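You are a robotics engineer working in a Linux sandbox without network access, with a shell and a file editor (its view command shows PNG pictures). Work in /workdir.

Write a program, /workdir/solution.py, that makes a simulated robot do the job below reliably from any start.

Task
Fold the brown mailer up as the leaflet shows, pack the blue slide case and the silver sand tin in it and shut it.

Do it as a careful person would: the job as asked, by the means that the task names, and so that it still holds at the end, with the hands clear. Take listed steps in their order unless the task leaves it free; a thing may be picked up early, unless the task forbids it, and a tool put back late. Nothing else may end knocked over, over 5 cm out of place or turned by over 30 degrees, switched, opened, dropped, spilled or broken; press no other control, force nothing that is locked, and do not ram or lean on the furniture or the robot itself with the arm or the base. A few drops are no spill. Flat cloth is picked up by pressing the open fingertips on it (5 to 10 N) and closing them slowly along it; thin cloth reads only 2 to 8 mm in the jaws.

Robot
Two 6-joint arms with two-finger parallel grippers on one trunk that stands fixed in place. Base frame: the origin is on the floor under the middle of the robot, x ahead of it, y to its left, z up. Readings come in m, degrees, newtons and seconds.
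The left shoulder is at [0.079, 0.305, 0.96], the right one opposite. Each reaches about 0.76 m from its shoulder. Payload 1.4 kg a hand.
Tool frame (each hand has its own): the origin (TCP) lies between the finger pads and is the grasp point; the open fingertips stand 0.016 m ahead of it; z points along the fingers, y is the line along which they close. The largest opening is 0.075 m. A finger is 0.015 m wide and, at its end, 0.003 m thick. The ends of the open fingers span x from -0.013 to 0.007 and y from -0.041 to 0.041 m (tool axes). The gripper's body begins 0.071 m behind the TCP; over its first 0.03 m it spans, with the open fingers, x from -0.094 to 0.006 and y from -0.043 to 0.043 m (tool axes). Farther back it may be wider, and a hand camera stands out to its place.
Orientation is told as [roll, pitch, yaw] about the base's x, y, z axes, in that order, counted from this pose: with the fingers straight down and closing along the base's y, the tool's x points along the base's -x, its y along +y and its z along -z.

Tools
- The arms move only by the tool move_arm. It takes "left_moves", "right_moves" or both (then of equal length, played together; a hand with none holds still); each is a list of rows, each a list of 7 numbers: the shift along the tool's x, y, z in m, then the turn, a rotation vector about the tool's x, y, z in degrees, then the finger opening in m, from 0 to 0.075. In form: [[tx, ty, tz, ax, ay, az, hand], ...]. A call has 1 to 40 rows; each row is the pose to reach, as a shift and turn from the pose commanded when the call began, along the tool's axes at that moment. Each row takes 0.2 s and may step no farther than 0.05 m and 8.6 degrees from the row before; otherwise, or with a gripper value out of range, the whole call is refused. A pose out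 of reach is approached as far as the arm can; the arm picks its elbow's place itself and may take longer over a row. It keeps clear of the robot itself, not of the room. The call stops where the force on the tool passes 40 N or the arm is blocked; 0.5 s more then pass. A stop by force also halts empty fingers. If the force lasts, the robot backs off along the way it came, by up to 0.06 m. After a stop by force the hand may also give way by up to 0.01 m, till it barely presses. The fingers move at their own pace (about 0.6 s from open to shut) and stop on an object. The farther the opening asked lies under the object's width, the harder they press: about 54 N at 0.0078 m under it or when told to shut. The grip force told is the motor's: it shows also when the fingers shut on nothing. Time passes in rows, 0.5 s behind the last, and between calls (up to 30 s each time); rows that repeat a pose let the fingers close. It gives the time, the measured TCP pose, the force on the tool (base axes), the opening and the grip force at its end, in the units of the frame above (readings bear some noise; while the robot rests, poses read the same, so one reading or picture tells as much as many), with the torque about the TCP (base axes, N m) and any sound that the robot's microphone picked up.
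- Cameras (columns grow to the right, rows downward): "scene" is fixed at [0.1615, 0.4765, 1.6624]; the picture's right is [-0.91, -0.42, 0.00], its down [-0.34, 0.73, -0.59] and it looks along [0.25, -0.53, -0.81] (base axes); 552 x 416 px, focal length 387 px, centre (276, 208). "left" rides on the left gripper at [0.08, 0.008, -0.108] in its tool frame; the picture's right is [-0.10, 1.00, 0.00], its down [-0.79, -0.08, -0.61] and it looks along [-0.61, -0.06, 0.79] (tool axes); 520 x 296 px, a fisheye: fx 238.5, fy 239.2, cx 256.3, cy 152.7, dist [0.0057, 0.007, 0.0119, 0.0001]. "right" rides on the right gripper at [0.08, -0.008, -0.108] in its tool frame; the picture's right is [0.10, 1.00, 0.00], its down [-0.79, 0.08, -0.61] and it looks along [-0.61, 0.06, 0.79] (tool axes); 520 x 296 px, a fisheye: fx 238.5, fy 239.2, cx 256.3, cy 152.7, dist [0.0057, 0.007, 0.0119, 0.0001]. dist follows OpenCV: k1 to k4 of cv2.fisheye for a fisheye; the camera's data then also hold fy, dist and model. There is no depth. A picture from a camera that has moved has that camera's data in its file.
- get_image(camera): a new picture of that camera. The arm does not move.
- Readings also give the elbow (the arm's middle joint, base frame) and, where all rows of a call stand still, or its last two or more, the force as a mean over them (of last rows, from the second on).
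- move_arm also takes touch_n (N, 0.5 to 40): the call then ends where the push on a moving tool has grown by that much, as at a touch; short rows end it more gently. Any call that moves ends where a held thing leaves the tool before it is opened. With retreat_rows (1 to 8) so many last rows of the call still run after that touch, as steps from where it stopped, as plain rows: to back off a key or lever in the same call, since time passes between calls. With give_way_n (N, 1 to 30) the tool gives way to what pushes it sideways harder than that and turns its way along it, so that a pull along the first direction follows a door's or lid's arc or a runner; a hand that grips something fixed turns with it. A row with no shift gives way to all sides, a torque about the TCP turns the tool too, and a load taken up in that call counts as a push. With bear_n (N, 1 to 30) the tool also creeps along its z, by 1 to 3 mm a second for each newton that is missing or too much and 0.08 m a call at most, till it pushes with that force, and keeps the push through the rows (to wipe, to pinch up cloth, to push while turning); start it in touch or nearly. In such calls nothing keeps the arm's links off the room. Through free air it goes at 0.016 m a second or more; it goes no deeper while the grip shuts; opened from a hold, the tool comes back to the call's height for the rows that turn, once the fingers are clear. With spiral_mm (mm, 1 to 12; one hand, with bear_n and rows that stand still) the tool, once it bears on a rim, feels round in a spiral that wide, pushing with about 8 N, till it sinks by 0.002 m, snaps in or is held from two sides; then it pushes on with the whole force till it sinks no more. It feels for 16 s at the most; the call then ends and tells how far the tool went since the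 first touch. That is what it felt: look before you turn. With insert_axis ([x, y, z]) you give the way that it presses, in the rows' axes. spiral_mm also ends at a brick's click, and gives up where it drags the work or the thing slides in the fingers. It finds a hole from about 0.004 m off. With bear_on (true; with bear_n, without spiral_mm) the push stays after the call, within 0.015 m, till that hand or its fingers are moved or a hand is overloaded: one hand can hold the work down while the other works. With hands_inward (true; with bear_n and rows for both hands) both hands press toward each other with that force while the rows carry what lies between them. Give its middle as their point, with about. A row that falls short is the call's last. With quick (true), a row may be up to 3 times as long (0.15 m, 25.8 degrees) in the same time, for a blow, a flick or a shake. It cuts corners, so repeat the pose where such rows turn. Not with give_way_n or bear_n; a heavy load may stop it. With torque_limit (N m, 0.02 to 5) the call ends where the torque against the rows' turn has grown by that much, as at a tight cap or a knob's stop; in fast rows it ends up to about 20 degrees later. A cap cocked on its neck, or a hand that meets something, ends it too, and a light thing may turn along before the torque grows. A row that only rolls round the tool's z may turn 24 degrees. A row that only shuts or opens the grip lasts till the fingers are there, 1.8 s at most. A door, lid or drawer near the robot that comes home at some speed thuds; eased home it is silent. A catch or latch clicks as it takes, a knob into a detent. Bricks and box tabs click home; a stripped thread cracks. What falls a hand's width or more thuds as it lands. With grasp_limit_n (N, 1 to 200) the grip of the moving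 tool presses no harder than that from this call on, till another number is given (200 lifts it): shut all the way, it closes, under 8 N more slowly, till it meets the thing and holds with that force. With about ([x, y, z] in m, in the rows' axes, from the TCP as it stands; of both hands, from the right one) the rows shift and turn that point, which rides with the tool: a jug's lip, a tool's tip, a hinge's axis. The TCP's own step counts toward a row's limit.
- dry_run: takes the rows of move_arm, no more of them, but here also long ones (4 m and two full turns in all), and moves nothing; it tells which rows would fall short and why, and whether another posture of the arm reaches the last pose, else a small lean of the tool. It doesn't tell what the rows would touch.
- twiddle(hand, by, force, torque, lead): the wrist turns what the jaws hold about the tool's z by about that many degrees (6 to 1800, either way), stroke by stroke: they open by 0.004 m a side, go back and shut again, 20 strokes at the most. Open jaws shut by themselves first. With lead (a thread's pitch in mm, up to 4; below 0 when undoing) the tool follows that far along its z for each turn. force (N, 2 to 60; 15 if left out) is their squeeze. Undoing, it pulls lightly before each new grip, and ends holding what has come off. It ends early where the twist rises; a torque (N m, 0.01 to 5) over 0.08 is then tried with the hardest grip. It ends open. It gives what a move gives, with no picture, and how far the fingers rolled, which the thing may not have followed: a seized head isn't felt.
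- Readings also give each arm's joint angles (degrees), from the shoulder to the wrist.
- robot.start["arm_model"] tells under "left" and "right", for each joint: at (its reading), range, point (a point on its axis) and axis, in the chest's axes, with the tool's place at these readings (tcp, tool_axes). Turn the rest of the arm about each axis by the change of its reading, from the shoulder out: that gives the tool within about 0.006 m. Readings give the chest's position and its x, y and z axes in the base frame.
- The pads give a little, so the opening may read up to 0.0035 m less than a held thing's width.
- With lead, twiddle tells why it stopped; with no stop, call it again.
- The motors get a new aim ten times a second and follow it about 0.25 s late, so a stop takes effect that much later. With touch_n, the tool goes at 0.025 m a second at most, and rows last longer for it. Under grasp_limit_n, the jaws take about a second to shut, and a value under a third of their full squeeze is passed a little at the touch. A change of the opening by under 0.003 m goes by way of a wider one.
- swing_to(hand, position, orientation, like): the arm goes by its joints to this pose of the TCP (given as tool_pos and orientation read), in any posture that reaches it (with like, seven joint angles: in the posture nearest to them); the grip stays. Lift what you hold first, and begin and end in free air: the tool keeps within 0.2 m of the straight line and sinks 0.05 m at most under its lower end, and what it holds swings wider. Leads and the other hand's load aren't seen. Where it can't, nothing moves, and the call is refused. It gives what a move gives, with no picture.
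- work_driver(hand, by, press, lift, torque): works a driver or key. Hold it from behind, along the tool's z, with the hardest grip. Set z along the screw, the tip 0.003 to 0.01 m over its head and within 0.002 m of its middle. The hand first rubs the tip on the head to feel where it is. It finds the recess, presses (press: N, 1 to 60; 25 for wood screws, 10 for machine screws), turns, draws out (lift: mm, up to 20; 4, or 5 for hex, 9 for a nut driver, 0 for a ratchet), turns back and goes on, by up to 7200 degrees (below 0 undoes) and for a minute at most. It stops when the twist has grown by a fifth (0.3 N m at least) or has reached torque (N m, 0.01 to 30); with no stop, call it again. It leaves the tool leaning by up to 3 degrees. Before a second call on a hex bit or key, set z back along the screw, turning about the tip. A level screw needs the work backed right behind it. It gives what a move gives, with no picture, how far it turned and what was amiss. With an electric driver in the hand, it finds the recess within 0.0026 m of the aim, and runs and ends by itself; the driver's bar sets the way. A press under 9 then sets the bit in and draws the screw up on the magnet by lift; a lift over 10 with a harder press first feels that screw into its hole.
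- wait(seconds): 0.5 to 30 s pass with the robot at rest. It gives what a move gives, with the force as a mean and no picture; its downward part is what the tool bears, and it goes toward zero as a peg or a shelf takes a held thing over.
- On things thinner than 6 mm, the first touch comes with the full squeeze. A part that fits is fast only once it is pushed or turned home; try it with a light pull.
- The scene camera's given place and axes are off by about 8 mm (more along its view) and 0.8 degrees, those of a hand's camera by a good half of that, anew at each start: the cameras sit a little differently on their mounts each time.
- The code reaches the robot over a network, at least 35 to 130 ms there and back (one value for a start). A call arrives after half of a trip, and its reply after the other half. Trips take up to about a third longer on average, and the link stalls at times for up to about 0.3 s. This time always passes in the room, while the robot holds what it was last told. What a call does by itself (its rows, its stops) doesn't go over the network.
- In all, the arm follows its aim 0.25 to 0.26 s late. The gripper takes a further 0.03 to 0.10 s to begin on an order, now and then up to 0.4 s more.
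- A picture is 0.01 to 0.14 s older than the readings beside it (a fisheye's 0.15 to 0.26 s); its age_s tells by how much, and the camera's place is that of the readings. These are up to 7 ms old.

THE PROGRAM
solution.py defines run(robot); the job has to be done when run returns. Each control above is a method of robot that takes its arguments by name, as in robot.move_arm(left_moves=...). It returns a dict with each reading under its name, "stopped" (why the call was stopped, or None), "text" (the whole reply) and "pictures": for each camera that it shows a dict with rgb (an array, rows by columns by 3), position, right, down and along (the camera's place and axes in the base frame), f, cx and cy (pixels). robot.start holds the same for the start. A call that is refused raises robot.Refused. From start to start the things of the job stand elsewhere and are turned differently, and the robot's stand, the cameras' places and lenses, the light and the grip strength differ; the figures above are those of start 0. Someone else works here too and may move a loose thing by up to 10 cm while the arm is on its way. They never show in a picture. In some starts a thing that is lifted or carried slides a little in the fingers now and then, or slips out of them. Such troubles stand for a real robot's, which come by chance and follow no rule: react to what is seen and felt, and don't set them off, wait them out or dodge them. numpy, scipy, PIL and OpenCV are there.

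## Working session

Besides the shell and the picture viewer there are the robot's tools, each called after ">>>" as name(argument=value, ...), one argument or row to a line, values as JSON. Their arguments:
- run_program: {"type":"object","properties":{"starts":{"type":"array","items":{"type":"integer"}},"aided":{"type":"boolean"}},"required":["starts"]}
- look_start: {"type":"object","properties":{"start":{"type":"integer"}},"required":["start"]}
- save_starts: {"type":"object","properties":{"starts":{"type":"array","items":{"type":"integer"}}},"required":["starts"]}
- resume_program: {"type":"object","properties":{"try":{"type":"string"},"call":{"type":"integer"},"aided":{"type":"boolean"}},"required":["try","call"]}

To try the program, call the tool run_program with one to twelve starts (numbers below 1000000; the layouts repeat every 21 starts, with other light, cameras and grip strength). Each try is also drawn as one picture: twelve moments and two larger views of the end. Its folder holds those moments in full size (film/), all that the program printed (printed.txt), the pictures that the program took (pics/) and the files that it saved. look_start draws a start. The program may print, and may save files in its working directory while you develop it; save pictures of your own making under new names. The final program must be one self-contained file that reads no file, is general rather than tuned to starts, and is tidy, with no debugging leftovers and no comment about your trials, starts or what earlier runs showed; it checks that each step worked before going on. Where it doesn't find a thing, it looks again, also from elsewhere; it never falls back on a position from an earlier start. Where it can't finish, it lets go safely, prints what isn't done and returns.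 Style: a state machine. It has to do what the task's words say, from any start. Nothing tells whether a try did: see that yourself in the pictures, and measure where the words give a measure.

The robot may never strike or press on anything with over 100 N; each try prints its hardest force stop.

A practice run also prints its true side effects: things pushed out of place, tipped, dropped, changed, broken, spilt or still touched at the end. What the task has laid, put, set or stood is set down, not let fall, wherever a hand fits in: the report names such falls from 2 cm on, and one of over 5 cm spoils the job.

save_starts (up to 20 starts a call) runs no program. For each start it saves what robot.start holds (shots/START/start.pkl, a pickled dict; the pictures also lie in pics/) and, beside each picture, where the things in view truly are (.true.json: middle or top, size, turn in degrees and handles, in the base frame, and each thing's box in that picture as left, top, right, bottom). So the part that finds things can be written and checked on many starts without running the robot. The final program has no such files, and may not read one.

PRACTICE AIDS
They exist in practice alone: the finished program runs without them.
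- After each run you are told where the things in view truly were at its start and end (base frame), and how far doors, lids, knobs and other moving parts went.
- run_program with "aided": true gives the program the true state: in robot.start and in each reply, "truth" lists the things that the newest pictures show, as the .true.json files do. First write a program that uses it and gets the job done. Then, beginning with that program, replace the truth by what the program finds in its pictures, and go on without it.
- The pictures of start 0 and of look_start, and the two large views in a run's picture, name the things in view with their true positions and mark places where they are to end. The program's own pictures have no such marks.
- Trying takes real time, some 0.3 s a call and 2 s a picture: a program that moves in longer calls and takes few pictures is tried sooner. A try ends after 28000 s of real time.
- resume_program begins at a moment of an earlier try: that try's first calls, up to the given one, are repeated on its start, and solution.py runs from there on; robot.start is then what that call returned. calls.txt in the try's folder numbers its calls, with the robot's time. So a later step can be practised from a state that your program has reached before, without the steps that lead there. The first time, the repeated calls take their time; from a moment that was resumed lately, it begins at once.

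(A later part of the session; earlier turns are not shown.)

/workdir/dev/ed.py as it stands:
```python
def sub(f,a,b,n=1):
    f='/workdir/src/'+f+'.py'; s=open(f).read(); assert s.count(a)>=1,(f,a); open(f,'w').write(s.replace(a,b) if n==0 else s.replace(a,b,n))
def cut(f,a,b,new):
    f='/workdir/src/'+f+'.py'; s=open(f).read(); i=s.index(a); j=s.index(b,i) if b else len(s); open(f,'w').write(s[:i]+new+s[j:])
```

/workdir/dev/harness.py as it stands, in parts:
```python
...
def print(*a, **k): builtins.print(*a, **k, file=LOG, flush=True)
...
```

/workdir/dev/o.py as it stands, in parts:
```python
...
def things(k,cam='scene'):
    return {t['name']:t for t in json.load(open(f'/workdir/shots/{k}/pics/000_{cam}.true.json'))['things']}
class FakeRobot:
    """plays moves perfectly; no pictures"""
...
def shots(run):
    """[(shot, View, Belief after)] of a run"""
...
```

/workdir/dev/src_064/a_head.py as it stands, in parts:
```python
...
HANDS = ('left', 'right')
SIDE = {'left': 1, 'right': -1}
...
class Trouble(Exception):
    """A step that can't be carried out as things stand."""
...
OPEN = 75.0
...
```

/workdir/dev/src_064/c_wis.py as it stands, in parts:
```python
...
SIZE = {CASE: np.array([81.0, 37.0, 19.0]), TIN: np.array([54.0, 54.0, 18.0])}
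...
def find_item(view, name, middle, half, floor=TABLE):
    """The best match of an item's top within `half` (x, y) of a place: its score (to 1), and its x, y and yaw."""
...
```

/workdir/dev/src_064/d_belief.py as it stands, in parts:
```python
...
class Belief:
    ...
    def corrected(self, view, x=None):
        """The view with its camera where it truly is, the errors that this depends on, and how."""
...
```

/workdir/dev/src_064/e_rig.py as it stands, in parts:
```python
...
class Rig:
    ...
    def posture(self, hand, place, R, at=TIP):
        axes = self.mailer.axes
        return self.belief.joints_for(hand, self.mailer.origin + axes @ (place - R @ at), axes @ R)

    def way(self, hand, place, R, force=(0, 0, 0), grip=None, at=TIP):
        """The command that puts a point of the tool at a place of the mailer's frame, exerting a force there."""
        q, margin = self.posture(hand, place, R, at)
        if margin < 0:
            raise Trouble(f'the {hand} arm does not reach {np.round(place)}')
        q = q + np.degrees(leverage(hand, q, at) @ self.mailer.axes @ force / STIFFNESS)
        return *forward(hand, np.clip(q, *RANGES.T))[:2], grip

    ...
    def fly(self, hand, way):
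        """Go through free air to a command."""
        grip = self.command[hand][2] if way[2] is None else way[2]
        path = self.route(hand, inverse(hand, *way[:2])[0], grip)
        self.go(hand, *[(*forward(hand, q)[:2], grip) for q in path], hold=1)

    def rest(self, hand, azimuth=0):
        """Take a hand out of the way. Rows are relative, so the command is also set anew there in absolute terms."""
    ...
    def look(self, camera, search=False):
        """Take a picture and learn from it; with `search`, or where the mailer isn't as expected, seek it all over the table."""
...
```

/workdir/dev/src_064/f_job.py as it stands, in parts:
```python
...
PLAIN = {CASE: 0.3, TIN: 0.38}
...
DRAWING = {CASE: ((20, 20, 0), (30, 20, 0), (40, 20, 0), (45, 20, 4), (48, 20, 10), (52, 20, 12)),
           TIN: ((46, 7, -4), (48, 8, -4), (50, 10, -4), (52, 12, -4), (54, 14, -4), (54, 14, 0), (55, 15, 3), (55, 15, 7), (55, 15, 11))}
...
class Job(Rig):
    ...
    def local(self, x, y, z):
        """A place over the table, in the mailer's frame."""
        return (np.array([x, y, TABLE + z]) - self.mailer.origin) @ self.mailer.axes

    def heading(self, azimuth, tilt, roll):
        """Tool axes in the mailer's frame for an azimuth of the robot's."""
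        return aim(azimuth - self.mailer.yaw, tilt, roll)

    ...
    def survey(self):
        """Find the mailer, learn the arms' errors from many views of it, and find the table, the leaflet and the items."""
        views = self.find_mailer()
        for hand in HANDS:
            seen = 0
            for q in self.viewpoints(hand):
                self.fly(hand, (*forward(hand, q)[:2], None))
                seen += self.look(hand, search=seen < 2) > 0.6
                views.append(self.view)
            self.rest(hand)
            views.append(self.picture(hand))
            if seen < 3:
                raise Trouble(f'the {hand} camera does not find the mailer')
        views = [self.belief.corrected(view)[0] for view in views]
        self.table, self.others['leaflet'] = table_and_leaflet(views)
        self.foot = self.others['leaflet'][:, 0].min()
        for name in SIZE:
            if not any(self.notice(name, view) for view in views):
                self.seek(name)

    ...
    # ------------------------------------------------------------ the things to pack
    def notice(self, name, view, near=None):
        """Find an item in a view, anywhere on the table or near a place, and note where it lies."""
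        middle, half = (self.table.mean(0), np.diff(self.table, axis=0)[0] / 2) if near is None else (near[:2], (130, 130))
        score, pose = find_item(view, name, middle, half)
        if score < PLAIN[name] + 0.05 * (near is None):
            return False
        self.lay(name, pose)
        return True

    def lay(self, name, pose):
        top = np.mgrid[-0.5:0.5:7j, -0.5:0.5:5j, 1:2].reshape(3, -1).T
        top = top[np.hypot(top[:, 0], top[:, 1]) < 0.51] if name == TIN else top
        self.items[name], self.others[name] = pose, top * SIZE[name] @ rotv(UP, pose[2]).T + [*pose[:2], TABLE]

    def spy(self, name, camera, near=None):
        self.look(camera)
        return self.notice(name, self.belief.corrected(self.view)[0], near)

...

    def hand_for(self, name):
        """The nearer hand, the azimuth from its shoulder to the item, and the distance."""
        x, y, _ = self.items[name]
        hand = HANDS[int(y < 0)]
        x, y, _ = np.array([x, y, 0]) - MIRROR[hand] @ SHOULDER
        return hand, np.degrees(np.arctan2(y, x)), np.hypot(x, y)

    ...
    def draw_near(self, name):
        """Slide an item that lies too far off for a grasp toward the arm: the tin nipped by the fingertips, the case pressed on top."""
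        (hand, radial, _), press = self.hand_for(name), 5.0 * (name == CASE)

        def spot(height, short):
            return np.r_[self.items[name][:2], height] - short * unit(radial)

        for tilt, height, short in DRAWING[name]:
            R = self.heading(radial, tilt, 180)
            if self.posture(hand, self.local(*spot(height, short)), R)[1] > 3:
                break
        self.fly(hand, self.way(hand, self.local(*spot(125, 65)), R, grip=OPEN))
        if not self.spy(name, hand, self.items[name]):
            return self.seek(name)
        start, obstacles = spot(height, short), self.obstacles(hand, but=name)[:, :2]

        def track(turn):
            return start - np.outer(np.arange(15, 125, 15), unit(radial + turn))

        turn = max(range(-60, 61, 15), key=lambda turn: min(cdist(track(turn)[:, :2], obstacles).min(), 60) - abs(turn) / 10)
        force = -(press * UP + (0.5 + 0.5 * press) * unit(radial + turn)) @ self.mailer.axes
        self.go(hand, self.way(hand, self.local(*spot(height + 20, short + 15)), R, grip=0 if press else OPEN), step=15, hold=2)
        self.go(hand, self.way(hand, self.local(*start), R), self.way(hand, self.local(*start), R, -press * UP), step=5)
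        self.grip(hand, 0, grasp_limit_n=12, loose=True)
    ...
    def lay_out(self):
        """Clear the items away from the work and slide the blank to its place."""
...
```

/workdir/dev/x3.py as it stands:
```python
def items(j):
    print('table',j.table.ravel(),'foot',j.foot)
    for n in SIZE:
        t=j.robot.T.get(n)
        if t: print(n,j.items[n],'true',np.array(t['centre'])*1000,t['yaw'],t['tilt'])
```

```bash
cd /workdir; cat > /tmp/t.py <<'E'
exec(open('/workdir/dev/o.py').read())
from multiprocessing import Pool
def one(st):
    S=shots(f'065_start{st}')[:14]; B=S[12][2]
    ck=sorted(glob.glob(f'runs/065_start{st}/ck_*lay_out.pkl'),key=lambda f:int(re.search(r'ck_(\d+)',f)[1]))[0]
    d=pickle.load(open(ck,'rb'))[0]; table=d['table']; T=things(st); out=['%d table %s foot %.0f'%(st,table.ravel(),d['foot'])]
    j=Job(FakeRobot(st))
    for name in SIZE:
        tr=None
        for cam in ('scene','left','right'):
            if name in things(st,cam): tr=np.array(things(st,cam)[name]['centre'][:2])*1000
        r=[]
        for s,v,b in S:
            sc,p=find_item(B.corrected(v)[0],name,table.mean(0),np.diff(table,axis=0)[0]/2)
            r.append('%s%2.0f%s'%(s['cam'][0],100*sc,'*' if tr is not None and np.hypot(*(p[:2]-tr))<30 else ('(%d,%d)'%tuple(p[:2]) if sc>PLAIN[name] else '')))
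        out.append('   '+name[:4]+' '+' '.join(r))
    return '\n'.join(out)
with Pool(6) as P: print('\n'.join(P.map(one,[34,35,43,44,45,46,48,49,51,53,54,57])))
E
python3 /tmp/t.py;  grep -B14 -A22 "^69 TROUBLE" runs/065_start49/log.txt | cut -c1-200;  grep -B14 -A6 "^216 TROUBLE" runs/065_start46/log.txt | cut -c1-200
```

```text
34 table [ 236. -780.  932.  652.] foot 692
   blue s65* s65* l 0 l 0 l 0 l 0 l 0 l56* r 6* r44* r 9* r 0 r21* r27*
   silv s44(922,-264) s44(922,-264) l56* l48* l29 l34 l33 l33 r35 r29 r33 r32 r29 r56*
35 table [ 284. -716.  976.  704.] foot 760
   blue s69* s 0 l 0 l 0 l 0 l 0 l 0 l25* r40* r 0 r 0 r21* r 0 r34*
   silv s53* s40(956,-60) l57* l50* l33 l32 l49* l45* r32 r29 r32 r28 r27 r33
43 table [ 144. -680.  836.  748.] foot 636
   blue s 0 s60* l 0 l 0 l33* l 0 l 0 l43* r44* r 0 r33* r16* r 0 r 0
   silv s55* s36 l32 l30 l56* l56* l34 l32 r54* r33 r31 r35 r34 r55*
44 table [ 204. -800.  896.  616.] foot 704
   blue s 0 s 0 l63* l31* l20* l 0 l16* l68* r 0 r 0 r 0 r30* r22* r14
   silv s57* s56* l53* l36 l39* l33 l30 l36 r39(778,44) r31 r36 r33 r28 r58*
45 table [ 188. -800.  844.  596.] foot 636
   blue s43* s66* l 6* l 2* l 0 l 0 l 0 l55* r 0 r 0 r50* r30* r 0 r44*
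   silv s53* s53* l38* l50* l49* l49* l40* l34 r34 r36 r30 r43* r52* r55*
46 table [ 292. -776.  980.  644.] foot 776
   blue s70* s59* l 8* l 0 l 0 l 0 l 0 l58* r 0 r 0 r 0 r 5 r16* r36*
   silv s39(962,-38) s43* l32 l30 l29 l33 l40* l32 r35 r29 r34 r29 r30 r49*
48 table [ 232. -728.  928.  700.] foot 724
   blue s68* s 0 l 0 l 2 l 3 l 7 l 1 l26* r65* r 0 r27* r 0 r 0 r25
   silv s42(870,-32) s57* l39(796,146) l34 l34 l32 l48* l29 r46* r27 r31 r32 r28 r60*
49 table [ 292. -800.  988.  584.] foot 740
   blue s 4* s59* l 0 l 8* l68* l55* l59* l63* r 0 r22 r 0 r 0 r36* r15
   silv s57* s56* l37 l34 l54* l47* l37 l40* r37* r28 r34 r30 r39(826,14) r31
51 table [ 184. -780.  880.  648.] foot 600
   blue s74* s75* l16* l 0 l 0 l 0 l22* l78* r 0 r 0 r 0 r 0 r 2 r 0
   silv s39(644,-140) s54* l32 l30 l47* l35 l34 l31 r35 r31 r33 r33 r28 r42*
53 table [ 284. -740.  984.  684.] foot 780
   blue s47* s47* l 0 l 0 l34* l 0 l17 l22 r57* r58* r57* r 0 r25* r42*
   silv s59* s55* l29 l29 l57* l31 l31 l27 r31 r29 r30 r26 r31 r60*
54 table [ 196. -676.  888.  752.] foot 672
   blue s 0 s74* l 0 l 0 l 0 l59* l36* l74* r31* r 0 r55* r 0 r18 r 0
   silv s57* s56* l36 l35 l32 l27 l33 l32 r29 r32 r32 r33 r27 r60*
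57 table [ 348. -728.  996.  700.] foot 788
   blue s66* s66* l 0 l27* l 0 l 0 l 0 l 0 r26* r34* r18* r 1 r26* r32*
   silv s56* s57* l59* l30 l46* l32 l30 l38* r32 r26 r51* r32 r28 r56*
41 carried L[395.2  62.4  19.7] F[ 0.1  0.3 -0.4] w36.6 | box err -15 -4 -0.6 
43 down L[396.9  62.9   4.5] F[-0.   0.4 -3.1] w36.6 | box err -15 -4 -0.6 
49 look right 0.92 box err -15 -4 -0.6 
51 look right 0.87 box err -15 -4 -0.6 
53 took R[-295.7   98.1    3.3] F[-0.   0.2  0.4] w53.1 | box err -15 -4 -0.6 
54 carried R[-382.3  246.8   21.8] F[-0.1  0.5 -3.1] w53.1 | box err -15 -4 -0.6 
57 down R[-384.1  247.1    2.3] F[ 0.   0.3 -1.7] w53.1 | box err -15 -4 -0.6 
63 look left 0.92 box err -15 -4 -0.6 
65 look right 0.87 box err -15 -4 -0.6 
65 spots {'left': (190, 0), 'right': (-106, 174)} | box err -15 -4 -0.6 
66 pressed L[190.4  -0.8   2.3] F[-0.2 -0.1 -8.3] w0.1 R[-106.   174.     1.1] F[ 0.1 -0.2 -6.9] w0.0 | box err -15 -4 -0.6 
67 drag [5.6, 2.4, 14.3] [-5.8, 2.9, 17.1] L[193.1  54.3   1.7] F[ 0.1  4.9 -8.2] w0.1 R[-130.3  166.     1.2] F[-5.1 -2.5 -8.5] w0.0 | box err -21 -16 -9.6 
68 drag [7.7, 1.3, 15.7] [-8.9, 3.9, 16.3] L[187.4  96.8   1.3] F[-0.7  5.3 -7.8] w0.1 R[-149.2  152.4    1.5] F[-4.2 -3.6 -9.2] w0.0 | box err -24 -25 -17.6 
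   SOUND 69 ['stopped in row 3 (left hand): the force on the tool passed its limit at 40 N (the readings are from after the stop); the commanded']
69 TROUBLE the robot stopped: stopped in row 3 (left hand): the force on the tool passed its limit at 40 N (the readings are from after the stop); the commanded pose is now the measured one | box err 
lay_out: the robot stopped: stopped in row 3 (left hand): the force on the tool passed its limit at 40 N (the readings are from after the stop); the commanded pose is now the measured one
CHECKPOINT 85lay_out call 85 t=173 cpu=10 wall=230
87 look left 0.90 box err -16 3 -0.7 
89 look right 0.88 box err -16 3 -0.7 
89 spots {'left': (112, -82), 'right': (-106, 174)} | box err -16 3 -0.7 
90 pressed L[112.7 -82.6   2. ] F[-0.2  0.  -8.2] w0.0 R[-104.9  173.8    1.5] F[-0.2 -0.3 -7.3] w0.0 | box err -16 3 -0.7 
91 drag [9.5, -0.2, 15.6] [-4.9, 1.4, 14.6] L[135.9 -49.8   1. ] F[ 3.1  4.7 -7.6] w0.0 R[-128.   159.2    2. ] F[-3.6 -3.2 -9.1] w0.0 | box err -24 -3 -10.7 
92 drag [9.2, 1.2, 18.6] [-9.8, -3.6, 13.9] L[156.7 -16.6   0.8] F[ 2.5  5.8 -7.9] w0.0 R[-137.2  146.9    2.1] F[-2.4 -4.5 -9.2] w0.0 | box err -36 -14 -19.7 
93 drag [9.6, 2.1, 21.1] [-10.0, -2.5, 13.5] L[166.2   0.2   0.5] F[ 2.6  6.3 -8.2] w0.0 R[-142.   137.8    2.1] F[-2.  -4.6 -9.1] w0.0 | box err -42 -18 -23.7 
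94 drag [7.8, 2.4, 19.4] [0.4, 0.2, 14.7] L[166.6   1.1   0.7] F[ 2.6  6.4 -9. ] w0.0 R[-142.   137.6    2.2] F[-1.9 -4.4 -9.2] w0.0 | box err -42 -19 -24.7 
94 dragged L[111.6 -83.7   0.7] F[ 5.1  4.7 -9. ] w0.0 R[-106.7  173.7    2.2] F[-3.7 -3.1 -9.2] w0.0 | box err -8 13 1.1 
97 look left 0.90 box err -14 9 -0.7 
98 look right 0.91 box err -14 9 -0.6 
CHECKPOINT 98lay_out call 98 t=191 cpu=11 wall=263
100 look left 0.91 box err -14 9 -0.6 
102 look right 0.85 box err -14 9 -0.6 
102 spots {'left': (112, -82), 'right': (-35, 250)} | box err -14 9 -0.6 
103 pressed L[112.4 -82.5   2.5] F[-0.2  0.1 -8.4] w0.0 R[-35.2 249.7   1.7] F[-0.  -0.1 -7.3] w0.0 | box err -14 9 -0.6 
104 drag [8.4, 3.4, 19.0] [-9.0, 0.5, 16.3] L[134.1 -61.1   1.6] F[ 3.8  5.5 -7.1] w0.0 R[-61.6 248.9   1.9] F[-5.  -1.6 -8.9] w0.0 | box err -20 5 -7.6 
105 drag [9.1, 2.1, 18.6] [-11.3, -0.7, 15.9] L[167.3 -24.9   1.8] F[ 3.6  5.5 -8.8] w0.0 R[-90.1 234.4   2.2] F[-4.1 -2.9 -9.5] w0.0 | box err -41 0 -18.6 
106 drag [8.2, 4.1, 18.0] [-9.1, -1.4, 14.3] L[183.5  -3.3   2.2] F[ 3.2  5.8 -9.4] w0.0 R[-103.3  222.6    2.3] F[-3.5 -3.1 -9.5] w0.0 | box err -54 -4 -25.6 
107 drag [7.8, 2.6, 17.8] [0.1, 0.9, 15.2] L[184.1  -2.5   2.1] F[ 3.   5.7 -9. ] w0.0 R[-103.6  221.4    2.5] F[-3.8 -3.3 -9. ] w0.0 | box err -54 -5 -25.6 
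195 look right 0.70 box err 5 -0 -0.9 
197 pinched R[ 37.9 -53.6  39.4] F[-0.2  0.2 -0.3] w2.5 | box err 5 -2 -0.9 
199 hold R[ 40.1 -55.5  37.8] F[ 0.  -0.1 -5.3] w2.5 | box err 4 -1 -1.0 
201 look left 0.81 box err 6 -1 -0.2 
202 swept L[-52.   33.6  20. ] F[ 2.   1.5 -1. ] w0.0 | box err 3 -5 1.8 back=84 w-=-7 be-=144
204 look left 0.85 box err 5 -1 -0.6 w-=-1(+1~0) be-=79(+0~1)
206 look left 0.85 box err 6 -0 -0.6 
207 swept L[-53.  -36.1  18.1] F[ 0.8 -0.7 -0.3] w0.0 | box err 6 -0 -0.6 fe-=156
209 look left 0.86 box err 6 -0 -0.2 fe-=85(-4~2)
211 look left 0.85 box err 6 -0 -0.1 
212 tipped R[ 46.7 -58.9  39. ] F[ 1.3 -0.5  2.4] w2.3 | box err -0 4 -0.1 TILT 1 z2 
214 under L[-203.7   -6.7   11.4] F[ 1.8  0.5 -1.1] w0.0 R[ 38.1 -57.8  35.9] F[ 2.2 -0.4 -3.5] w2.3 | box err 10 2 -1.1 
215 up L[-113.9   -6.3   83. ] F[ 1.3  0.6 -0.6] w70.1 R[ 38.3 -57.7  36. ] F[ 2.  -0.4 -3.8] w2.3 | box err 10 2 -1.1 
216 flap -3 | box err 8 0 -0.9 
216 TROUBLE the crease "outer-" stands at only -3 degrees | box err 8 0 -0.9 
build_side: the crease "outer-" stands at only -3 degrees
CHECKPOINT 230build_side_-1 call 230 t=512 cpu=36 wall=1132
232 look right 0.77 box err 5 0 -0.9 
234 pinched R[ 38.2 -54.6  38.4] F[0.4 0.  0.7] w2.2 | box err 6 -1 -0.9 
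236 hold R[ 40.  -55.4  36.8] F[ 0.4 -0.2 -5. ] w2.2 | box err 5 -1 0.0 
238 look left 0.86 box err 7 -2 0.0 
```

```bash
cd /workdir; cat > /tmp/e.py <<'E'
exec(open('/workdir/dev/ed.py').read())
cut('f_job','''    def notice(self, name, view, near=None):
''','''    def lay(self, name, pose):
''','''    def notice(self, name, views, near=None, margin=0.0):
        """Find an item in the best of some views, within reach on the table or near a place, and note where it lies."""
        area = np.minimum(self.table, [800, 800])
        middle, half = (area.mean(0), (area[1] - area[0]) / 2) if near is None else (near[:2], (130, 130))
        score, pose = max((find_item(view, name, middle, half) for view in views), key=lambda found: found[0])
        if score < PLAIN[name] + margin:
            return False
        self.lay(name, pose)
        return True

''')
cut('f_job','''    def spy(self, name, camera, near=None):
''','''    def hand_for(self, name):
''','''    def spy(self, name, camera, near=None, margin=0.0):
        self.look(camera)
        return self.notice(name, [self.belief.corrected(self.view)[0]], near, margin)

    def seek(self, name):
        """Look for an item with one camera after the other, till it is seen beyond doubt."""
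        views = []
        for hand in HANDS:
            self.rest(hand)
        for azimuth, camera in [(0, 'scene'), *itertools.product((0, -45, 45, -80), HANDS)]:
            if camera in HANDS:
                self.rest(camera, azimuth * SIDE[camera])
            if self.spy(name, camera, margin=0.1):
                return
            views.append(self.belief.corrected(self.view)[0])
        if not self.notice(name, views, margin=0.03):
            raise Trouble(f'the {name} is not in sight')

''')
sub('f_job','''            if not any(self.notice(name, view) for view in views):
''','''            if not self.notice(name, views, margin=0.1):
''')
sub('f_job','''        self.fly(hand, self.way(hand, self.local(*spot(125, 65)), R, grip=OPEN))
        if not self.spy(name, hand, self.items[name]):
            return self.seek(name)
        start, obstacles = spot(height, short), self.obstacles(hand, but=name)[:, :2]
''','''        R = suited()[0]
        if self.posture(hand, self.local(*spot(125, 65)), R)[1] < 0:
            return self.seek(name)
        self.fly(hand, self.way(hand, self.local(*spot(125, 65)), R, grip=OPEN))
        if not self.spy(name, hand, self.items[name]):
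            return self.seek(name)
        R, height, short = suited()
        start, obstacles = spot(height, short), self.obstacles(hand, but=name)[:, :2]
''')
sub('f_job','''        for tilt, height, short in DRAWING[name]:
            R = self.heading(radial, tilt, 180)
            if self.posture(hand, self.local(*spot(height, short)), R)[1] > 3:
                break
''','''        def suited():
            for tilt, height, short in DRAWING[name]:
                R = self.heading(radial, tilt, 180)
                if self.posture(hand, self.local(*spot(height, short)), R)[1] > 3:
                    break
            return R, height, short

''')
E
python3 /tmp/e.py; grep -n "def draw_near" -A28 src/f_job.py; cat src/g_walls.py src/h_ears.py
```

```text
214:    def draw_near(self, name):
215-        """Slide an item that lies too far off for a grasp toward the arm: the tin nipped by the fingertips, the case pressed on top."""
216-        (hand, radial, _), press = self.hand_for(name), 5.0 * (name == CASE)
217-
218-        def spot(height, short):
219-            return np.r_[self.items[name][:2], height] - short * unit(radial)
220-
221-        def suited():
222-            for tilt, height, short in DRAWING[name]:
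223-                R = self.heading(radial, tilt, 180)
224-                if self.posture(hand, self.local(*spot(height, short)), R)[1] > 3:
225-                    break
226-            return R, height, short
227-
228-        R = suited()[0]
229-        if self.posture(hand, self.local(*spot(125, 65)), R)[1] < 0:
230-            return self.seek(name)
231-        self.fly(hand, self.way(hand, self.local(*spot(125, 65)), R, grip=OPEN))
232-        if not self.spy(name, hand, self.items[name]):
233-            return self.seek(name)
234-        R, height, short = suited()
235-        start, obstacles = spot(height, short), self.obstacles(hand, but=name)[:, :2]
236-
237-        def track(turn):
238-            return start - np.outer(np.arange(15, 125, 15), unit(radial + turn))
239-
240-        turn = max(range(-60, 61, 15), key=lambda turn: min(cdist(track(turn)[:, :2], obstacles).min(), 60) - abs(turn) / 10)
241-        force = -(press * UP + (0.5 + 0.5 * press) * unit(radial + turn)) @ self.mailer.axes
242-        self.go(hand, self.way(hand, self.local(*spot(height + 20, short + 15)), R, grip=0 if press else OPEN), step=15, hold=2)
    # ------------------------------------------------------------ small skills
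    def spot(self, name, x, y, z=CARD / 2, **angles):
        """A point of a panel, and the panel's inward normal, with some creases at other angles than the present ones."""
        R, t = fold(self.mailer.angles | angles)[name]
        return R @ [x, y, z] + t, R[:, 2]

    def flat_side(self, hand, place, azimuth, *tilts):
        """The roll with which the fingers' flat side faces an azimuth and the arm is farthest from its limits."""
        return max((90, -90), key=lambda roll: min(self.posture(hand, place, aim(azimuth, tilt, roll))[1] for tilt in tilts))

    def press(self, hand, place, R, force=16.0):
        """Hold the card down with the shut fingertips."""
        place = np.array(place, float)
        self.fly(hand, self.way(hand, place + 45 * UP, R, grip=0))
        self.see(hand)
        self.go(hand, self.way(hand, place + 8 * UP, R), step=20)
        self.go(hand, self.way(hand, place, R), self.way(hand, place, R, -force * UP), step=6)

    def lift(self, hand, height=50.0):
        place, R = self.pose(hand)
        top = next((place + k * height * UP for k in (1, 0.7, 0.4) if self.posture(hand, place + k * height * UP, R)[1] > 0), place - 30 * R[:, 2])
        self.go(hand, self.way(hand, place + 0.1 * (top - place), R), self.way(hand, top, R), step=20)

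    def touch_table(self, hand, place, R, at):
        """Lower a fingertip till the arm lags behind; returns the height at which it stands."""
        for z in np.arange(-2.0, -15, -3):
            self.go(hand, self.way(hand, place + z * UP, R, at=at), step=5)
            height = self.pose(hand, at)[0][2]
            if height - z > 1.8:
                return height
        raise Trouble('the table is not where it was seen')

    def scoop(self, hand, name, edge):
        """Give a flap that lies flat a first bend, bearing harder on its edge each time that it does not come up."""
        for push in (8.0, 9.5, 7.0, 11.0):
            if self.mailer.angles[name] < 9:
                self.flick(hand, name, edge, push)
        self.require(**{name: 9})

    def flick(self, hand, name, edge, push, upto=42):
        """A fingertip bears against a flap's cut edge and lifts it by friction."""
        _, hinge, out, _ = PANELS[name]
        edge = np.array([*edge, 0.0])
        length, azimuth = (edge - hinge) @ out, np.degrees(np.arctan2(-out[1], -out[0]))
        roll = self.flat_side(hand, edge, azimuth, -4, -20)
        R = aim(azimuth, -4, roll)
        at = np.array([0.0, -2 * np.sign(out @ R[:, 1]), 16.0])
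        self.fly(hand, self.way(hand, edge + 10 * out + 40 * UP, R, grip=0, at=at))
        self.see(hand)
        self.go(hand, self.way(hand, edge + 8 * out + 5 * UP, R, at=at), step=20)
        self.say('low %s' % self.reading[hand + '_force'], hand, at=at)
        edge[2] = self.touch_table(hand, edge + 8 * out, R, at)
        self.say('table %s %s' % (self.reading[hand + '_force'], self.reading[hand + '_moment']), hand, at=at)
        self.go(hand, *[self.way(hand, edge + gap * out, R, -force * out - 1.5 * UP, at=at) for gap, force in ((8, 0), (0, 1), (0, push))], step=4)
        for _ in range(2):
            slip = (self.pose(hand, at)[0] - edge) @ out
            self.say('edge %.1f %s %s' % (slip, self.reading[hand + '_force'], self.reading[hand + '_moment']), hand, at=at)
            if slip < -12:
                return self.lift(hand)
            edge += out * slip
            self.go(hand, self.way(hand, edge, R, -push * out - 1.5 * UP, at=at), step=4)
        ways = []
        for angle in range(3, upto + 1, 3):
            turn = rotv(np.cross(out, UP), angle)
            R = aim(azimuth, -np.clip(angle - 3, 4, 20), roll)
            ways.append(self.way(hand, edge + length * (turn @ out - out), R, turn @ (min(1.2, angle / 12) * UP - push * out), at=at))
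        self.go(hand, *ways, step=6)
        self.say('arc', hand, at=at)
        place = self.pose(hand, at)[0]
        self.go(hand, self.way(hand, place + 3 * turn @ out, R, at=at), self.way(hand, place + 25 * out + 10 * UP, R, at=at), step=10)
        self.unsure(2, 1, **{name: (0.5 * upto - 5, 8)})
        self.see(hand)

    def against(self, hand, name, x, y, angle, R):
        """The command that bears against the front or back wall's outer face and holds it at an angle."""
        place, normal = self.spot(name, x, y, -2.0, **{name: angle})
        return self.way(hand, place, R, normal * (50 + 0.9 * angle + 11 * max(angle - 137, 0)) / (abs(y) - 54) - UP * np.clip(angle - 110, 0, 20) / 20)

    # ------------------------------------------------------------ front and back wall
    def sideways(self):
        """The hands at the front wall and at the lid, and the mailer's x toward the robot, while the lid points to one side."""
        return ('right', 'left', -1) if self.mailer.axes[1, 1] > 0 else ('left', 'right', 1)

    def scoop_tuck(self):
        first, second, near = self.sideways()
        self.guesses = [{'tuck': 0}, {'tuck': 16}]
        self.press(first, (20 * near, 145, 4), aim(90, 50, -90 * near))
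        self.scoop(second, 'tuck', (20 * near, 279.5))
        self.lift(first)

    def raise_walls(self):
        """Bend the front and the back wall well past upright, so that they spring back to about upright."""
        self.guesses = [{'front': front, 'back': back} for front, back in ((0, 0), (16, 0), (55, 0), (85, 0), (85, 25), (85, 55), (85, 80))]
        self.raise_front()
        self.raise_back()
        self.guesses = []

    def raise_front(self):
        first, second, near = self.sideways()
        x = 32 * near
        self.fly(first, self.way(first, (x, -150, 70), aim(90, 20, -90 * near)))
        self.press(second, (x, 25, 4), aim(-90, 50, 90 * near))
        self.scoop(first, 'front', (x, -117.3))
        R = aim(90, 52, -90 * near)
        self.fly(first, self.way(first, (x, -135, 20), R))
        self.go(first, self.way(first, (x, -126, 4), R), self.way(first, (x, -108, 4), R), step=10)
        self.go(first, *[self.against(first, 'front', x, -102, a, aim(90, np.interp(a, [30, 90], [52, 58]), -90 * near)) for a in range(10, 131, 10)], step=12)
        self.go(first, *[self.against(first, 'front', x, -102, a, aim(90, 58, -90 * near)) for a in (140, 148, 156)], step=4)
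        self.say('bend', first)
        self.unsure(2, 1, front=(150, 4), **{'front_ear' + k: (-30, 10) for k in '+-'})
        self.lift(second)
        self.say('left', first)
        self.see(second)

    def raise_back(self):
        first, second, near = self.sideways()
        x = 15 * near

        def axes(tilt):
            return aim(-90 - near * np.interp(tilt, [52, 70], [0, 10]), tilt, 90 * near)

        def polar(angle, radius, tilt, push=0.0):
            along = rotv([1, 0, 0], angle) @ [0, 1, 0]
            return self.way(second, [x, 54.1, 1.5] + radius * along, axes(tilt), push * np.cross([1, 0, 0], along))

        self.fly(second, self.way(second, (x, 300, 25), axes(52)))
        self.see(second)
        self.go(second, *[self.way(second, (x, y, z), axes(tilt)) for y, z, tilt in ((290, 7, 54), (260, 8, 56), (230, 17, 66), (197, 29, 75))], step=10)
        self.say('under', second, first)
        for part in (((20, 143, 76), (30, 143, 76), (40, 142, 74)), ((55, 141, 70), (70, 141, 66)), ((85, 140, 66), (95, 139, 66), (106, 139, 66))):
            self.go(second, *[polar(*p, 1.0) for p in part], step=15)
            self.say('lift', second, first)
        self.go(second, *[polar(*p) for p in ((90, 140, 66), (75, 141, 66), (60, 142, 70), (42, 142, 74), (40, 52, 74))], step=15)
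        self.say('back', second, first)
        for part in (((50, 48, 72), (65, 48, 70)), ((80, 48, 66), (95, 48, 60), (110, 48, 60)), ((120, 48, 60),)):
            self.go(second, *[self.against(second, 'back', x, 54 + r, a, axes(tilt)) for a, r, tilt in part], step=15)
            self.say('bend', second, first)
        RA, R = self.pose(first)[1], axes(60)

        def both(*pairs):
            self.move({first: [self.against(first, 'front', 32 * near, -102, a, RA) for a, _ in pairs],
                       second: [self.against(second, 'back', x, 102, a, R) for _, a in pairs]}, step=5)

        both((148, 124), (140, 130), (134, 136), (132, 142))
        self.wait(12)
        self.say('held', second, first)
        both((128, 130), (118, 118), (104, 104))
        self.move({first: [self.way(first, (32 * near, -90, 50), RA)], second: [self.way(second, (x, 90, 50), R)]}, step=8)
        self.unsure(4, 2, front=(88, 4), back=(80, 4), lid=(0, 3), tuck=(15, 6), **{'front_ear' + k: (-15, 8) for k in '+-'})
        self.move({first: [self.way(first, (32 * near, -170, 80), RA)], second: [self.way(second, (x, 190, 80), R)]}, hold=1)
        self.see(first, self.guesses)
        self.see(second)

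    # ------------------------------------------------------------ ears
    def pinch(self, hand, wall, place, R, lead, opening=50):
        """Grip the front or back wall, coming in by `lead`, and so stand it upright."""
        place, lead = np.array(place, float), np.array(lead, float)

        def aside():
            return np.array([0, np.sign(place[1]) * 60 / np.tan(np.radians(self.mailer.angles[wall])), 0])

        self.fly(hand, self.way(hand, place + aside() + lead, R, grip=OPEN))
        self.see(hand)
        self.go(hand, self.way(hand, place + aside() + 0.7 * lead, R, grip=opening), self.way(hand, place + aside(), R), step=15)
        self.go(hand, *[self.way(hand, place + k * aside(), R, grip=w) for k, w in ((0.7, 45), (0.3, 25), (0, 12), (0, 0))], hold=3, loose=True)
        self.say('pinched', hand)
        if not 0.8 < self.opening(hand) < 5:
            raise Trouble(f'the {wall} wall is not between the fingers')
        place[2] = self.pose(hand)[0][2]
        self.unsure(2.5, 1, **{wall: (90, 2)})
        self.holds[hand] = place, R, lead
        return place

    def let_go(self, hand, lead, opening=30):
        place, R = self.pose(hand)
        self.go(hand, self.way(hand, place, R), self.way(hand, place, R, grip=opening), hold=2, loose=True)
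        self.go(hand, self.way(hand, place + lead, R), step=20)

    def carry(self, hand, place, R):
        """Slide the mailer by its gripped front wall toward its work place, lid at the far side, as far as the wrist turns."""
        start, ways = self.mailer, []
        change = np.array([max(400, self.table[0, 0] + 72) - start.x, -start.y, wrap(-90 - start.yaw)])
        for k in np.linspace(0, 1, int(np.abs(change * [1, 1, 3]).max() / 12) + 2):
            last, self.mailer = self.mailer, Mailer(*self.belief.mean[PLACE] + k * change, start.angles)
            if k and self.posture(hand, place, R)[1] < 3:
                self.mailer = last
                break
            ways.append(self.way(hand, place + UP, R))
        self.go(hand, *ways, hold=1)
        self.belief.mean[PLACE] = self.mailer.x, self.mailer.y, self.mailer.yaw
        self.unsure(4, 2)

    def turn_box(self):
        """Grip the front wall from above and turn the mailer so that this wall faces the robot."""
        hand, other, near = self.sideways()
        self.rest(other)
        R = aim(90 - 90 * near, 0, 0)
        self.carry(hand, self.pinch(hand, 'front', (30 * near, -54.1, 39), R, 65 * UP), R)
        self.say('turned', hand)
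        self.let_go(hand, 50 * UP, OPEN)
        self.unsure(4, 1, front=(87, 3), back=(self.mailer.angles['back'] - 2, 5))
        self.see(hand)
        self.rest(hand)

    def hold_front(self, side):
        """The hand of the other side grips the front wall, draws the mailer to its place and presses it down."""
        hand, R = HANDS[side < 0], aim(90 - 90 * side, 37 if self.locked else 32, 180)
        place = self.pinch(hand, 'front', (-38 * side, -54.1, 39), R, 65 * UP)
        self.carry(hand, place, R)
        self.go(hand, self.way(hand, place, R, -6 * UP), step=5)
        self.say('hold', hand)

    def hold_back(self, side):
        """The same hand changes over to the back wall, which it reaches along the ear that is not folded yet."""
        hand, R = HANDS[side < 0], aim(90 - 90 * side, 54, 0)
        self.let_go(hand, 60 * UP)
        self.unsure(2, 1, front=(87, 3))
        place = self.pinch(hand, 'back', (-72 * side, 54.1, 41), R, (-85 * side, 0, 10), OPEN)
        self.go(hand, self.way(hand, place, R, -6 * UP), step=5)
        self.say('hold', hand)

    def bear(self, hand, point, normal, R, force, grip=None):
        """The command with which the shut fingertips bear on a surface point, pushing along its normal."""
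        x, y, _ = normal @ R
        return self.way(hand, point - normal * (5.5 * abs(x) + 2.8 * abs(y)), R, force, grip)

    def fold_ear(self, side, wall, upto=154):
        hand, name, R = HANDS[side > 0], wall + '_ear' + '-+'[side > 0], aim(90 + 90 * side, 39, 14 * side)
        x, y = side * 124, {'front': -71, 'back': 71}[wall]

        def at(angle):
            point, normal = self.spot(name, x, y, 0, **{name: angle})
            return self.bear(hand, point, normal, R, max(17 + 0.3 * angle, 0) / 39 * normal, 0)

        # The front ears stand bent outward, from when the front wall lay on them.
        first, lead = (min(self.mailer.angles[name] - 20, -48), (20, -22, 12)) if wall == 'front' else (self.mailer.angles[name] - 20, (35, 0, 12))
        start = self.spot(name, x, y, -3, **{name: first})[0]
        self.fly(hand, self.way(hand, start + np.multiply(lead, [side, 1, 1]), R, grip=0))
        self.see(hand)
        self.go(hand, self.way(hand, start, R), *[at(a) for a in np.arange(first + 10, upto, 10)], at(upto), step=8, hold=8)
        self.say('swept', hand)
        self.go(hand, *[at(a) for a in (135, 120, 105, 90)], self.way(hand, (135 * side, y * 0.25, 20), R), step=10, hold=1)
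        self.unsure(1.5, 1, **{name: (82, 8), wall: (self.mailer.angles[wall] - 2, 4)})
        self.see(hand, [{name: angle} for angle in (82, 40, -10, -35)])

    # ------------------------------------------------------------ side walls
    def build_side(self, side):
        """Fold both ears of a side in, and roll the side wall over them till its tabs click."""
        holder, k = HANDS[side < 0], '-+'[side > 0]
        chain = [name + k for name in ('outer', 'top', 'inner')]
        self.guesses = [dict(zip(chain, angles)) for angles in ((0, 0, 0), (35, 5, 5), (50, 45, 10), (51, 50, 62), (89, 75, 104))]
        if self.mailer.angles[chain[0]] > 78:
            self.pinch_side(side)
            self.seat(side)
        else:
            self.hold_front(side)
            for wall, upto in itertools.product(('back', 'front'), (154, 160, 164)):
                if self.mailer.angles[chain[0]] < 20 and self.mailer.angles[wall + '_ear' + k] < 74:
                    self.fold_ear(side, wall, upto)
            self.require(**{'back_ear' + k: 68, 'front_ear' + k: 68})
            if not self.locked:
                self.hold_back(side)
            self.fold_side(side)
            self.seat(side)
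            self.let_go(holder, self.holds[holder][2], 50)
        self.guesses = []
        for hand in HANDS:
            self.rest(hand)

    def fold_side(self, side):
        holder, hand, k = HANDS[side < 0], HANDS[side > 0], '-+'[side > 0]
        held, held_axes, _ = self.holds[holder]

        def tipped(angle, press):
            turn, pivot = rotv([0, -side, 0], angle), np.array([-88.3 * side, 0, 0])
            return self.way(holder, pivot + turn @ (held - pivot), turn @ held_axes, -press * UP)

        def tips(upper, tilt, opening):
            """The command that has the upper fingertip at a place (outward, up) of the side wall's section."""
            x, z = np.array(upper) + opening / 2 * np.array([np.cos(np.radians(tilt)), -np.sin(np.radians(tilt))])
            return self.way(hand, np.array([side * x, -6, z]), aim(90 + 90 * side, tilt, 90 * side) @ rotv([0, 1, 0], -np.interp(tilt, [30, 60], [30, 22])), grip=opening)

        def arc(angle, radius):
            return 88.3 + radius * np.cos(np.radians(angle)), 1.5 + radius * np.sin(np.radians(angle))

        self.clicks, raised = 0, self.mailer.angles['outer' + k]
        if self.mailer.angles['top' + k] > 25:
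            self.fly(hand, tips((125, 125), 55, 70))
            self.see(hand)
            self.go(hand, tips((112, 108), 55, 70), tips((75, 108), 55, 70), step=8)
        else:
            self.fly(hand, tips((250, 20), 54, 0))
            self.see(hand)
            held = self.pose(holder)[0]
            self.go(holder, tipped(0, 2), tipped(7 * (raised < 8), 2), step=2, turn=1, hold=1)
            self.say('tipped', holder)
            self.go(hand, tips((235, 11), 54, 0), tips((203, 11), 54, 0), step=10)
            self.go(holder, tipped(0, 2), tipped(0, 7), step=2, turn=1)
            self.say('under', hand, holder)
            rise = ((15, 111, 60, 0), (30, 109, 66, 0), (45, 109, 68, 0), (60, 110, 68, 0), (72, 112, 66, 30), (85, 113, 64, 70))
            self.go(hand, *[tips(arc(angle, radius), tilt, opening) for angle, radius, tilt, opening in rise], step=12)
            self.say('up', hand, holder)
            self.unsure(1.5, 1, **{'outer' + k: (82, 4), 'top' + k: (6, 3), 'inner' + k: (5, 3)})
            self.recognise([self.picture(hand)], [{'outer' + k: angle} for angle in (0, 45, 82)])
            self.say('flap %.0f' % self.mailer.angles['outer' + k])
            self.require(**{'outer' + k: 65})
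            self.go(hand, tips((78, 115), 66, 70), step=6, turn=4)
        over = (((56, 109), 60, 70), ((39, 92), 42, 70), ((30, 68), 29, 70), ((35, 39), 12, 57), ((46, 25), 3, 45), ((56, 17), 0, 35), ((62, 13), 0, 29))
        self.go(hand, *[tips(*stop) for stop in over], step=6, turn=4, loose=True)
        self.say('over', hand)
        self.go(hand, tips((76, 13), 0, 15), tips((85, 13), 0, 0), hold=4, loose=True)
        self.say('pinch', hand, holder)

    def pinch_side(self, side):
        """Grip a side wall again that stands but has not locked."""
        hand, R = HANDS[side > 0], aim(90 + 90 * side, 0, 90 * side) @ rotv([0, 1, 0], -30)
        self.fly(hand, self.way(hand, (80 * side, -25, 90), R, grip=OPEN))
        self.see(hand)
        self.go(hand, *[self.way(hand, (x * side, -6, z), R, grip=opening) for x, z, opening in ((80, 60, 45), (76, 15, 45), (85, 15, 0))], step=6, hold=4, loose=True)

    def seat(self, side):
        """Rock the fingers round the gripped side wall, so that they hold it only lightly and its tabs sink; then press it home."""
        hand, k = HANDS[side > 0], '-+'[side > 0]
        place, R = self.pose(hand)
        if not 6.5 < self.opening(hand) < 12:
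            raise Trouble('a side wall is not between the fingers')

        def rocked(lean, z, force=0):
            return self.way(hand, np.array([place[0] + 0.45 * lean * side, place[1], z]), rotv([0, -side, 0], lean) @ R, -force * UP, 13)

        for _ in range(3):
            self.go(hand, rocked(9, 22), rocked(9, 22), *[rocked(lean, 4 + 2 * lean, lean - 3) for lean in np.arange(8.5, 3.4, -0.5)], turn=3, loose=True)
            self.say('slid', hand)
            if self.clicks >= 2:
                break
            self.go(hand, rocked(4, 22), step=5, loose=True)
        self.let_go(hand, (0, -25, 75), 34)
        self.say('free', hand)
        self.unsure(2, 1, **{name + k: (90, 4) for name in ('outer', 'top', 'inner', 'front_ear', 'back_ear')})
        if self.clicks < 2:
            self.recognise([self.picture(hand)], self.guesses[-2:])
            self.require(**{'outer' + k: 78})
        self.go(hand, self.way(hand, (81.5 * side, 0, 84), R, grip=0), self.way(hand, (81.5 * side, 0, 72), R), step=10)
        for force in (8, 13):
            self.go(hand, self.way(hand, (81.5 * side, 0, 68), R, -force * UP), step=5, hold=1)
            self.say('press', hand)
            if self.clicks >= 2:
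                break
        self.lift(hand)
        if self.clicks < 2:
            raise Trouble('the tabs of a side wall do not click into their slots')
        self.locked.add(side)
        self.guesses = []
        self.unsure(1, 0.5, **{name + k: (90, 2) for name in ('outer', 'top', 'inner')})
        self.see(hand)
```

```bash
cd /workdir; timeout 300 python3 dev/dryall.py '[8,15,0]' '[1]' 2>&1 | cut -c1-300; rm -rf dev/src_066; cp -r src dev/src_066; ./final; python3 -m pyflakes solution.py 2>&1 | head; wc solution.py; grep -n "say\|save(\|robot\.n\b\|robot\.ang" solution.py; awk 'length>150' solution.py | wc -l
```

```text
8 108 [440. -50.   0.] b- draw b(l,-70,20) s- draw s- draw s- draw s- draw | lay_out FAIL the silver sand tin is out of reach
15 115 [ 440.   50. -180.] b(l,-19,32) {(-112,-82),(112,82)} {(-112,-82),(35,250)} s(r,-7,32) b(l,0,32) | build_side:-1 arms 44
0 100 [ 440.   50. -180.] b(l,14,20) {(-112,-82),(35,250)} s(r,-27,32) b(l,0,32) | build_side:-1 arms 41
python3.13: No module named pyflakes
  1952  13464 104767 solution.py
703:    """What a single view tells of the flat mailer, wherever it lies; the belief's score says how well it is seen."""
12
```

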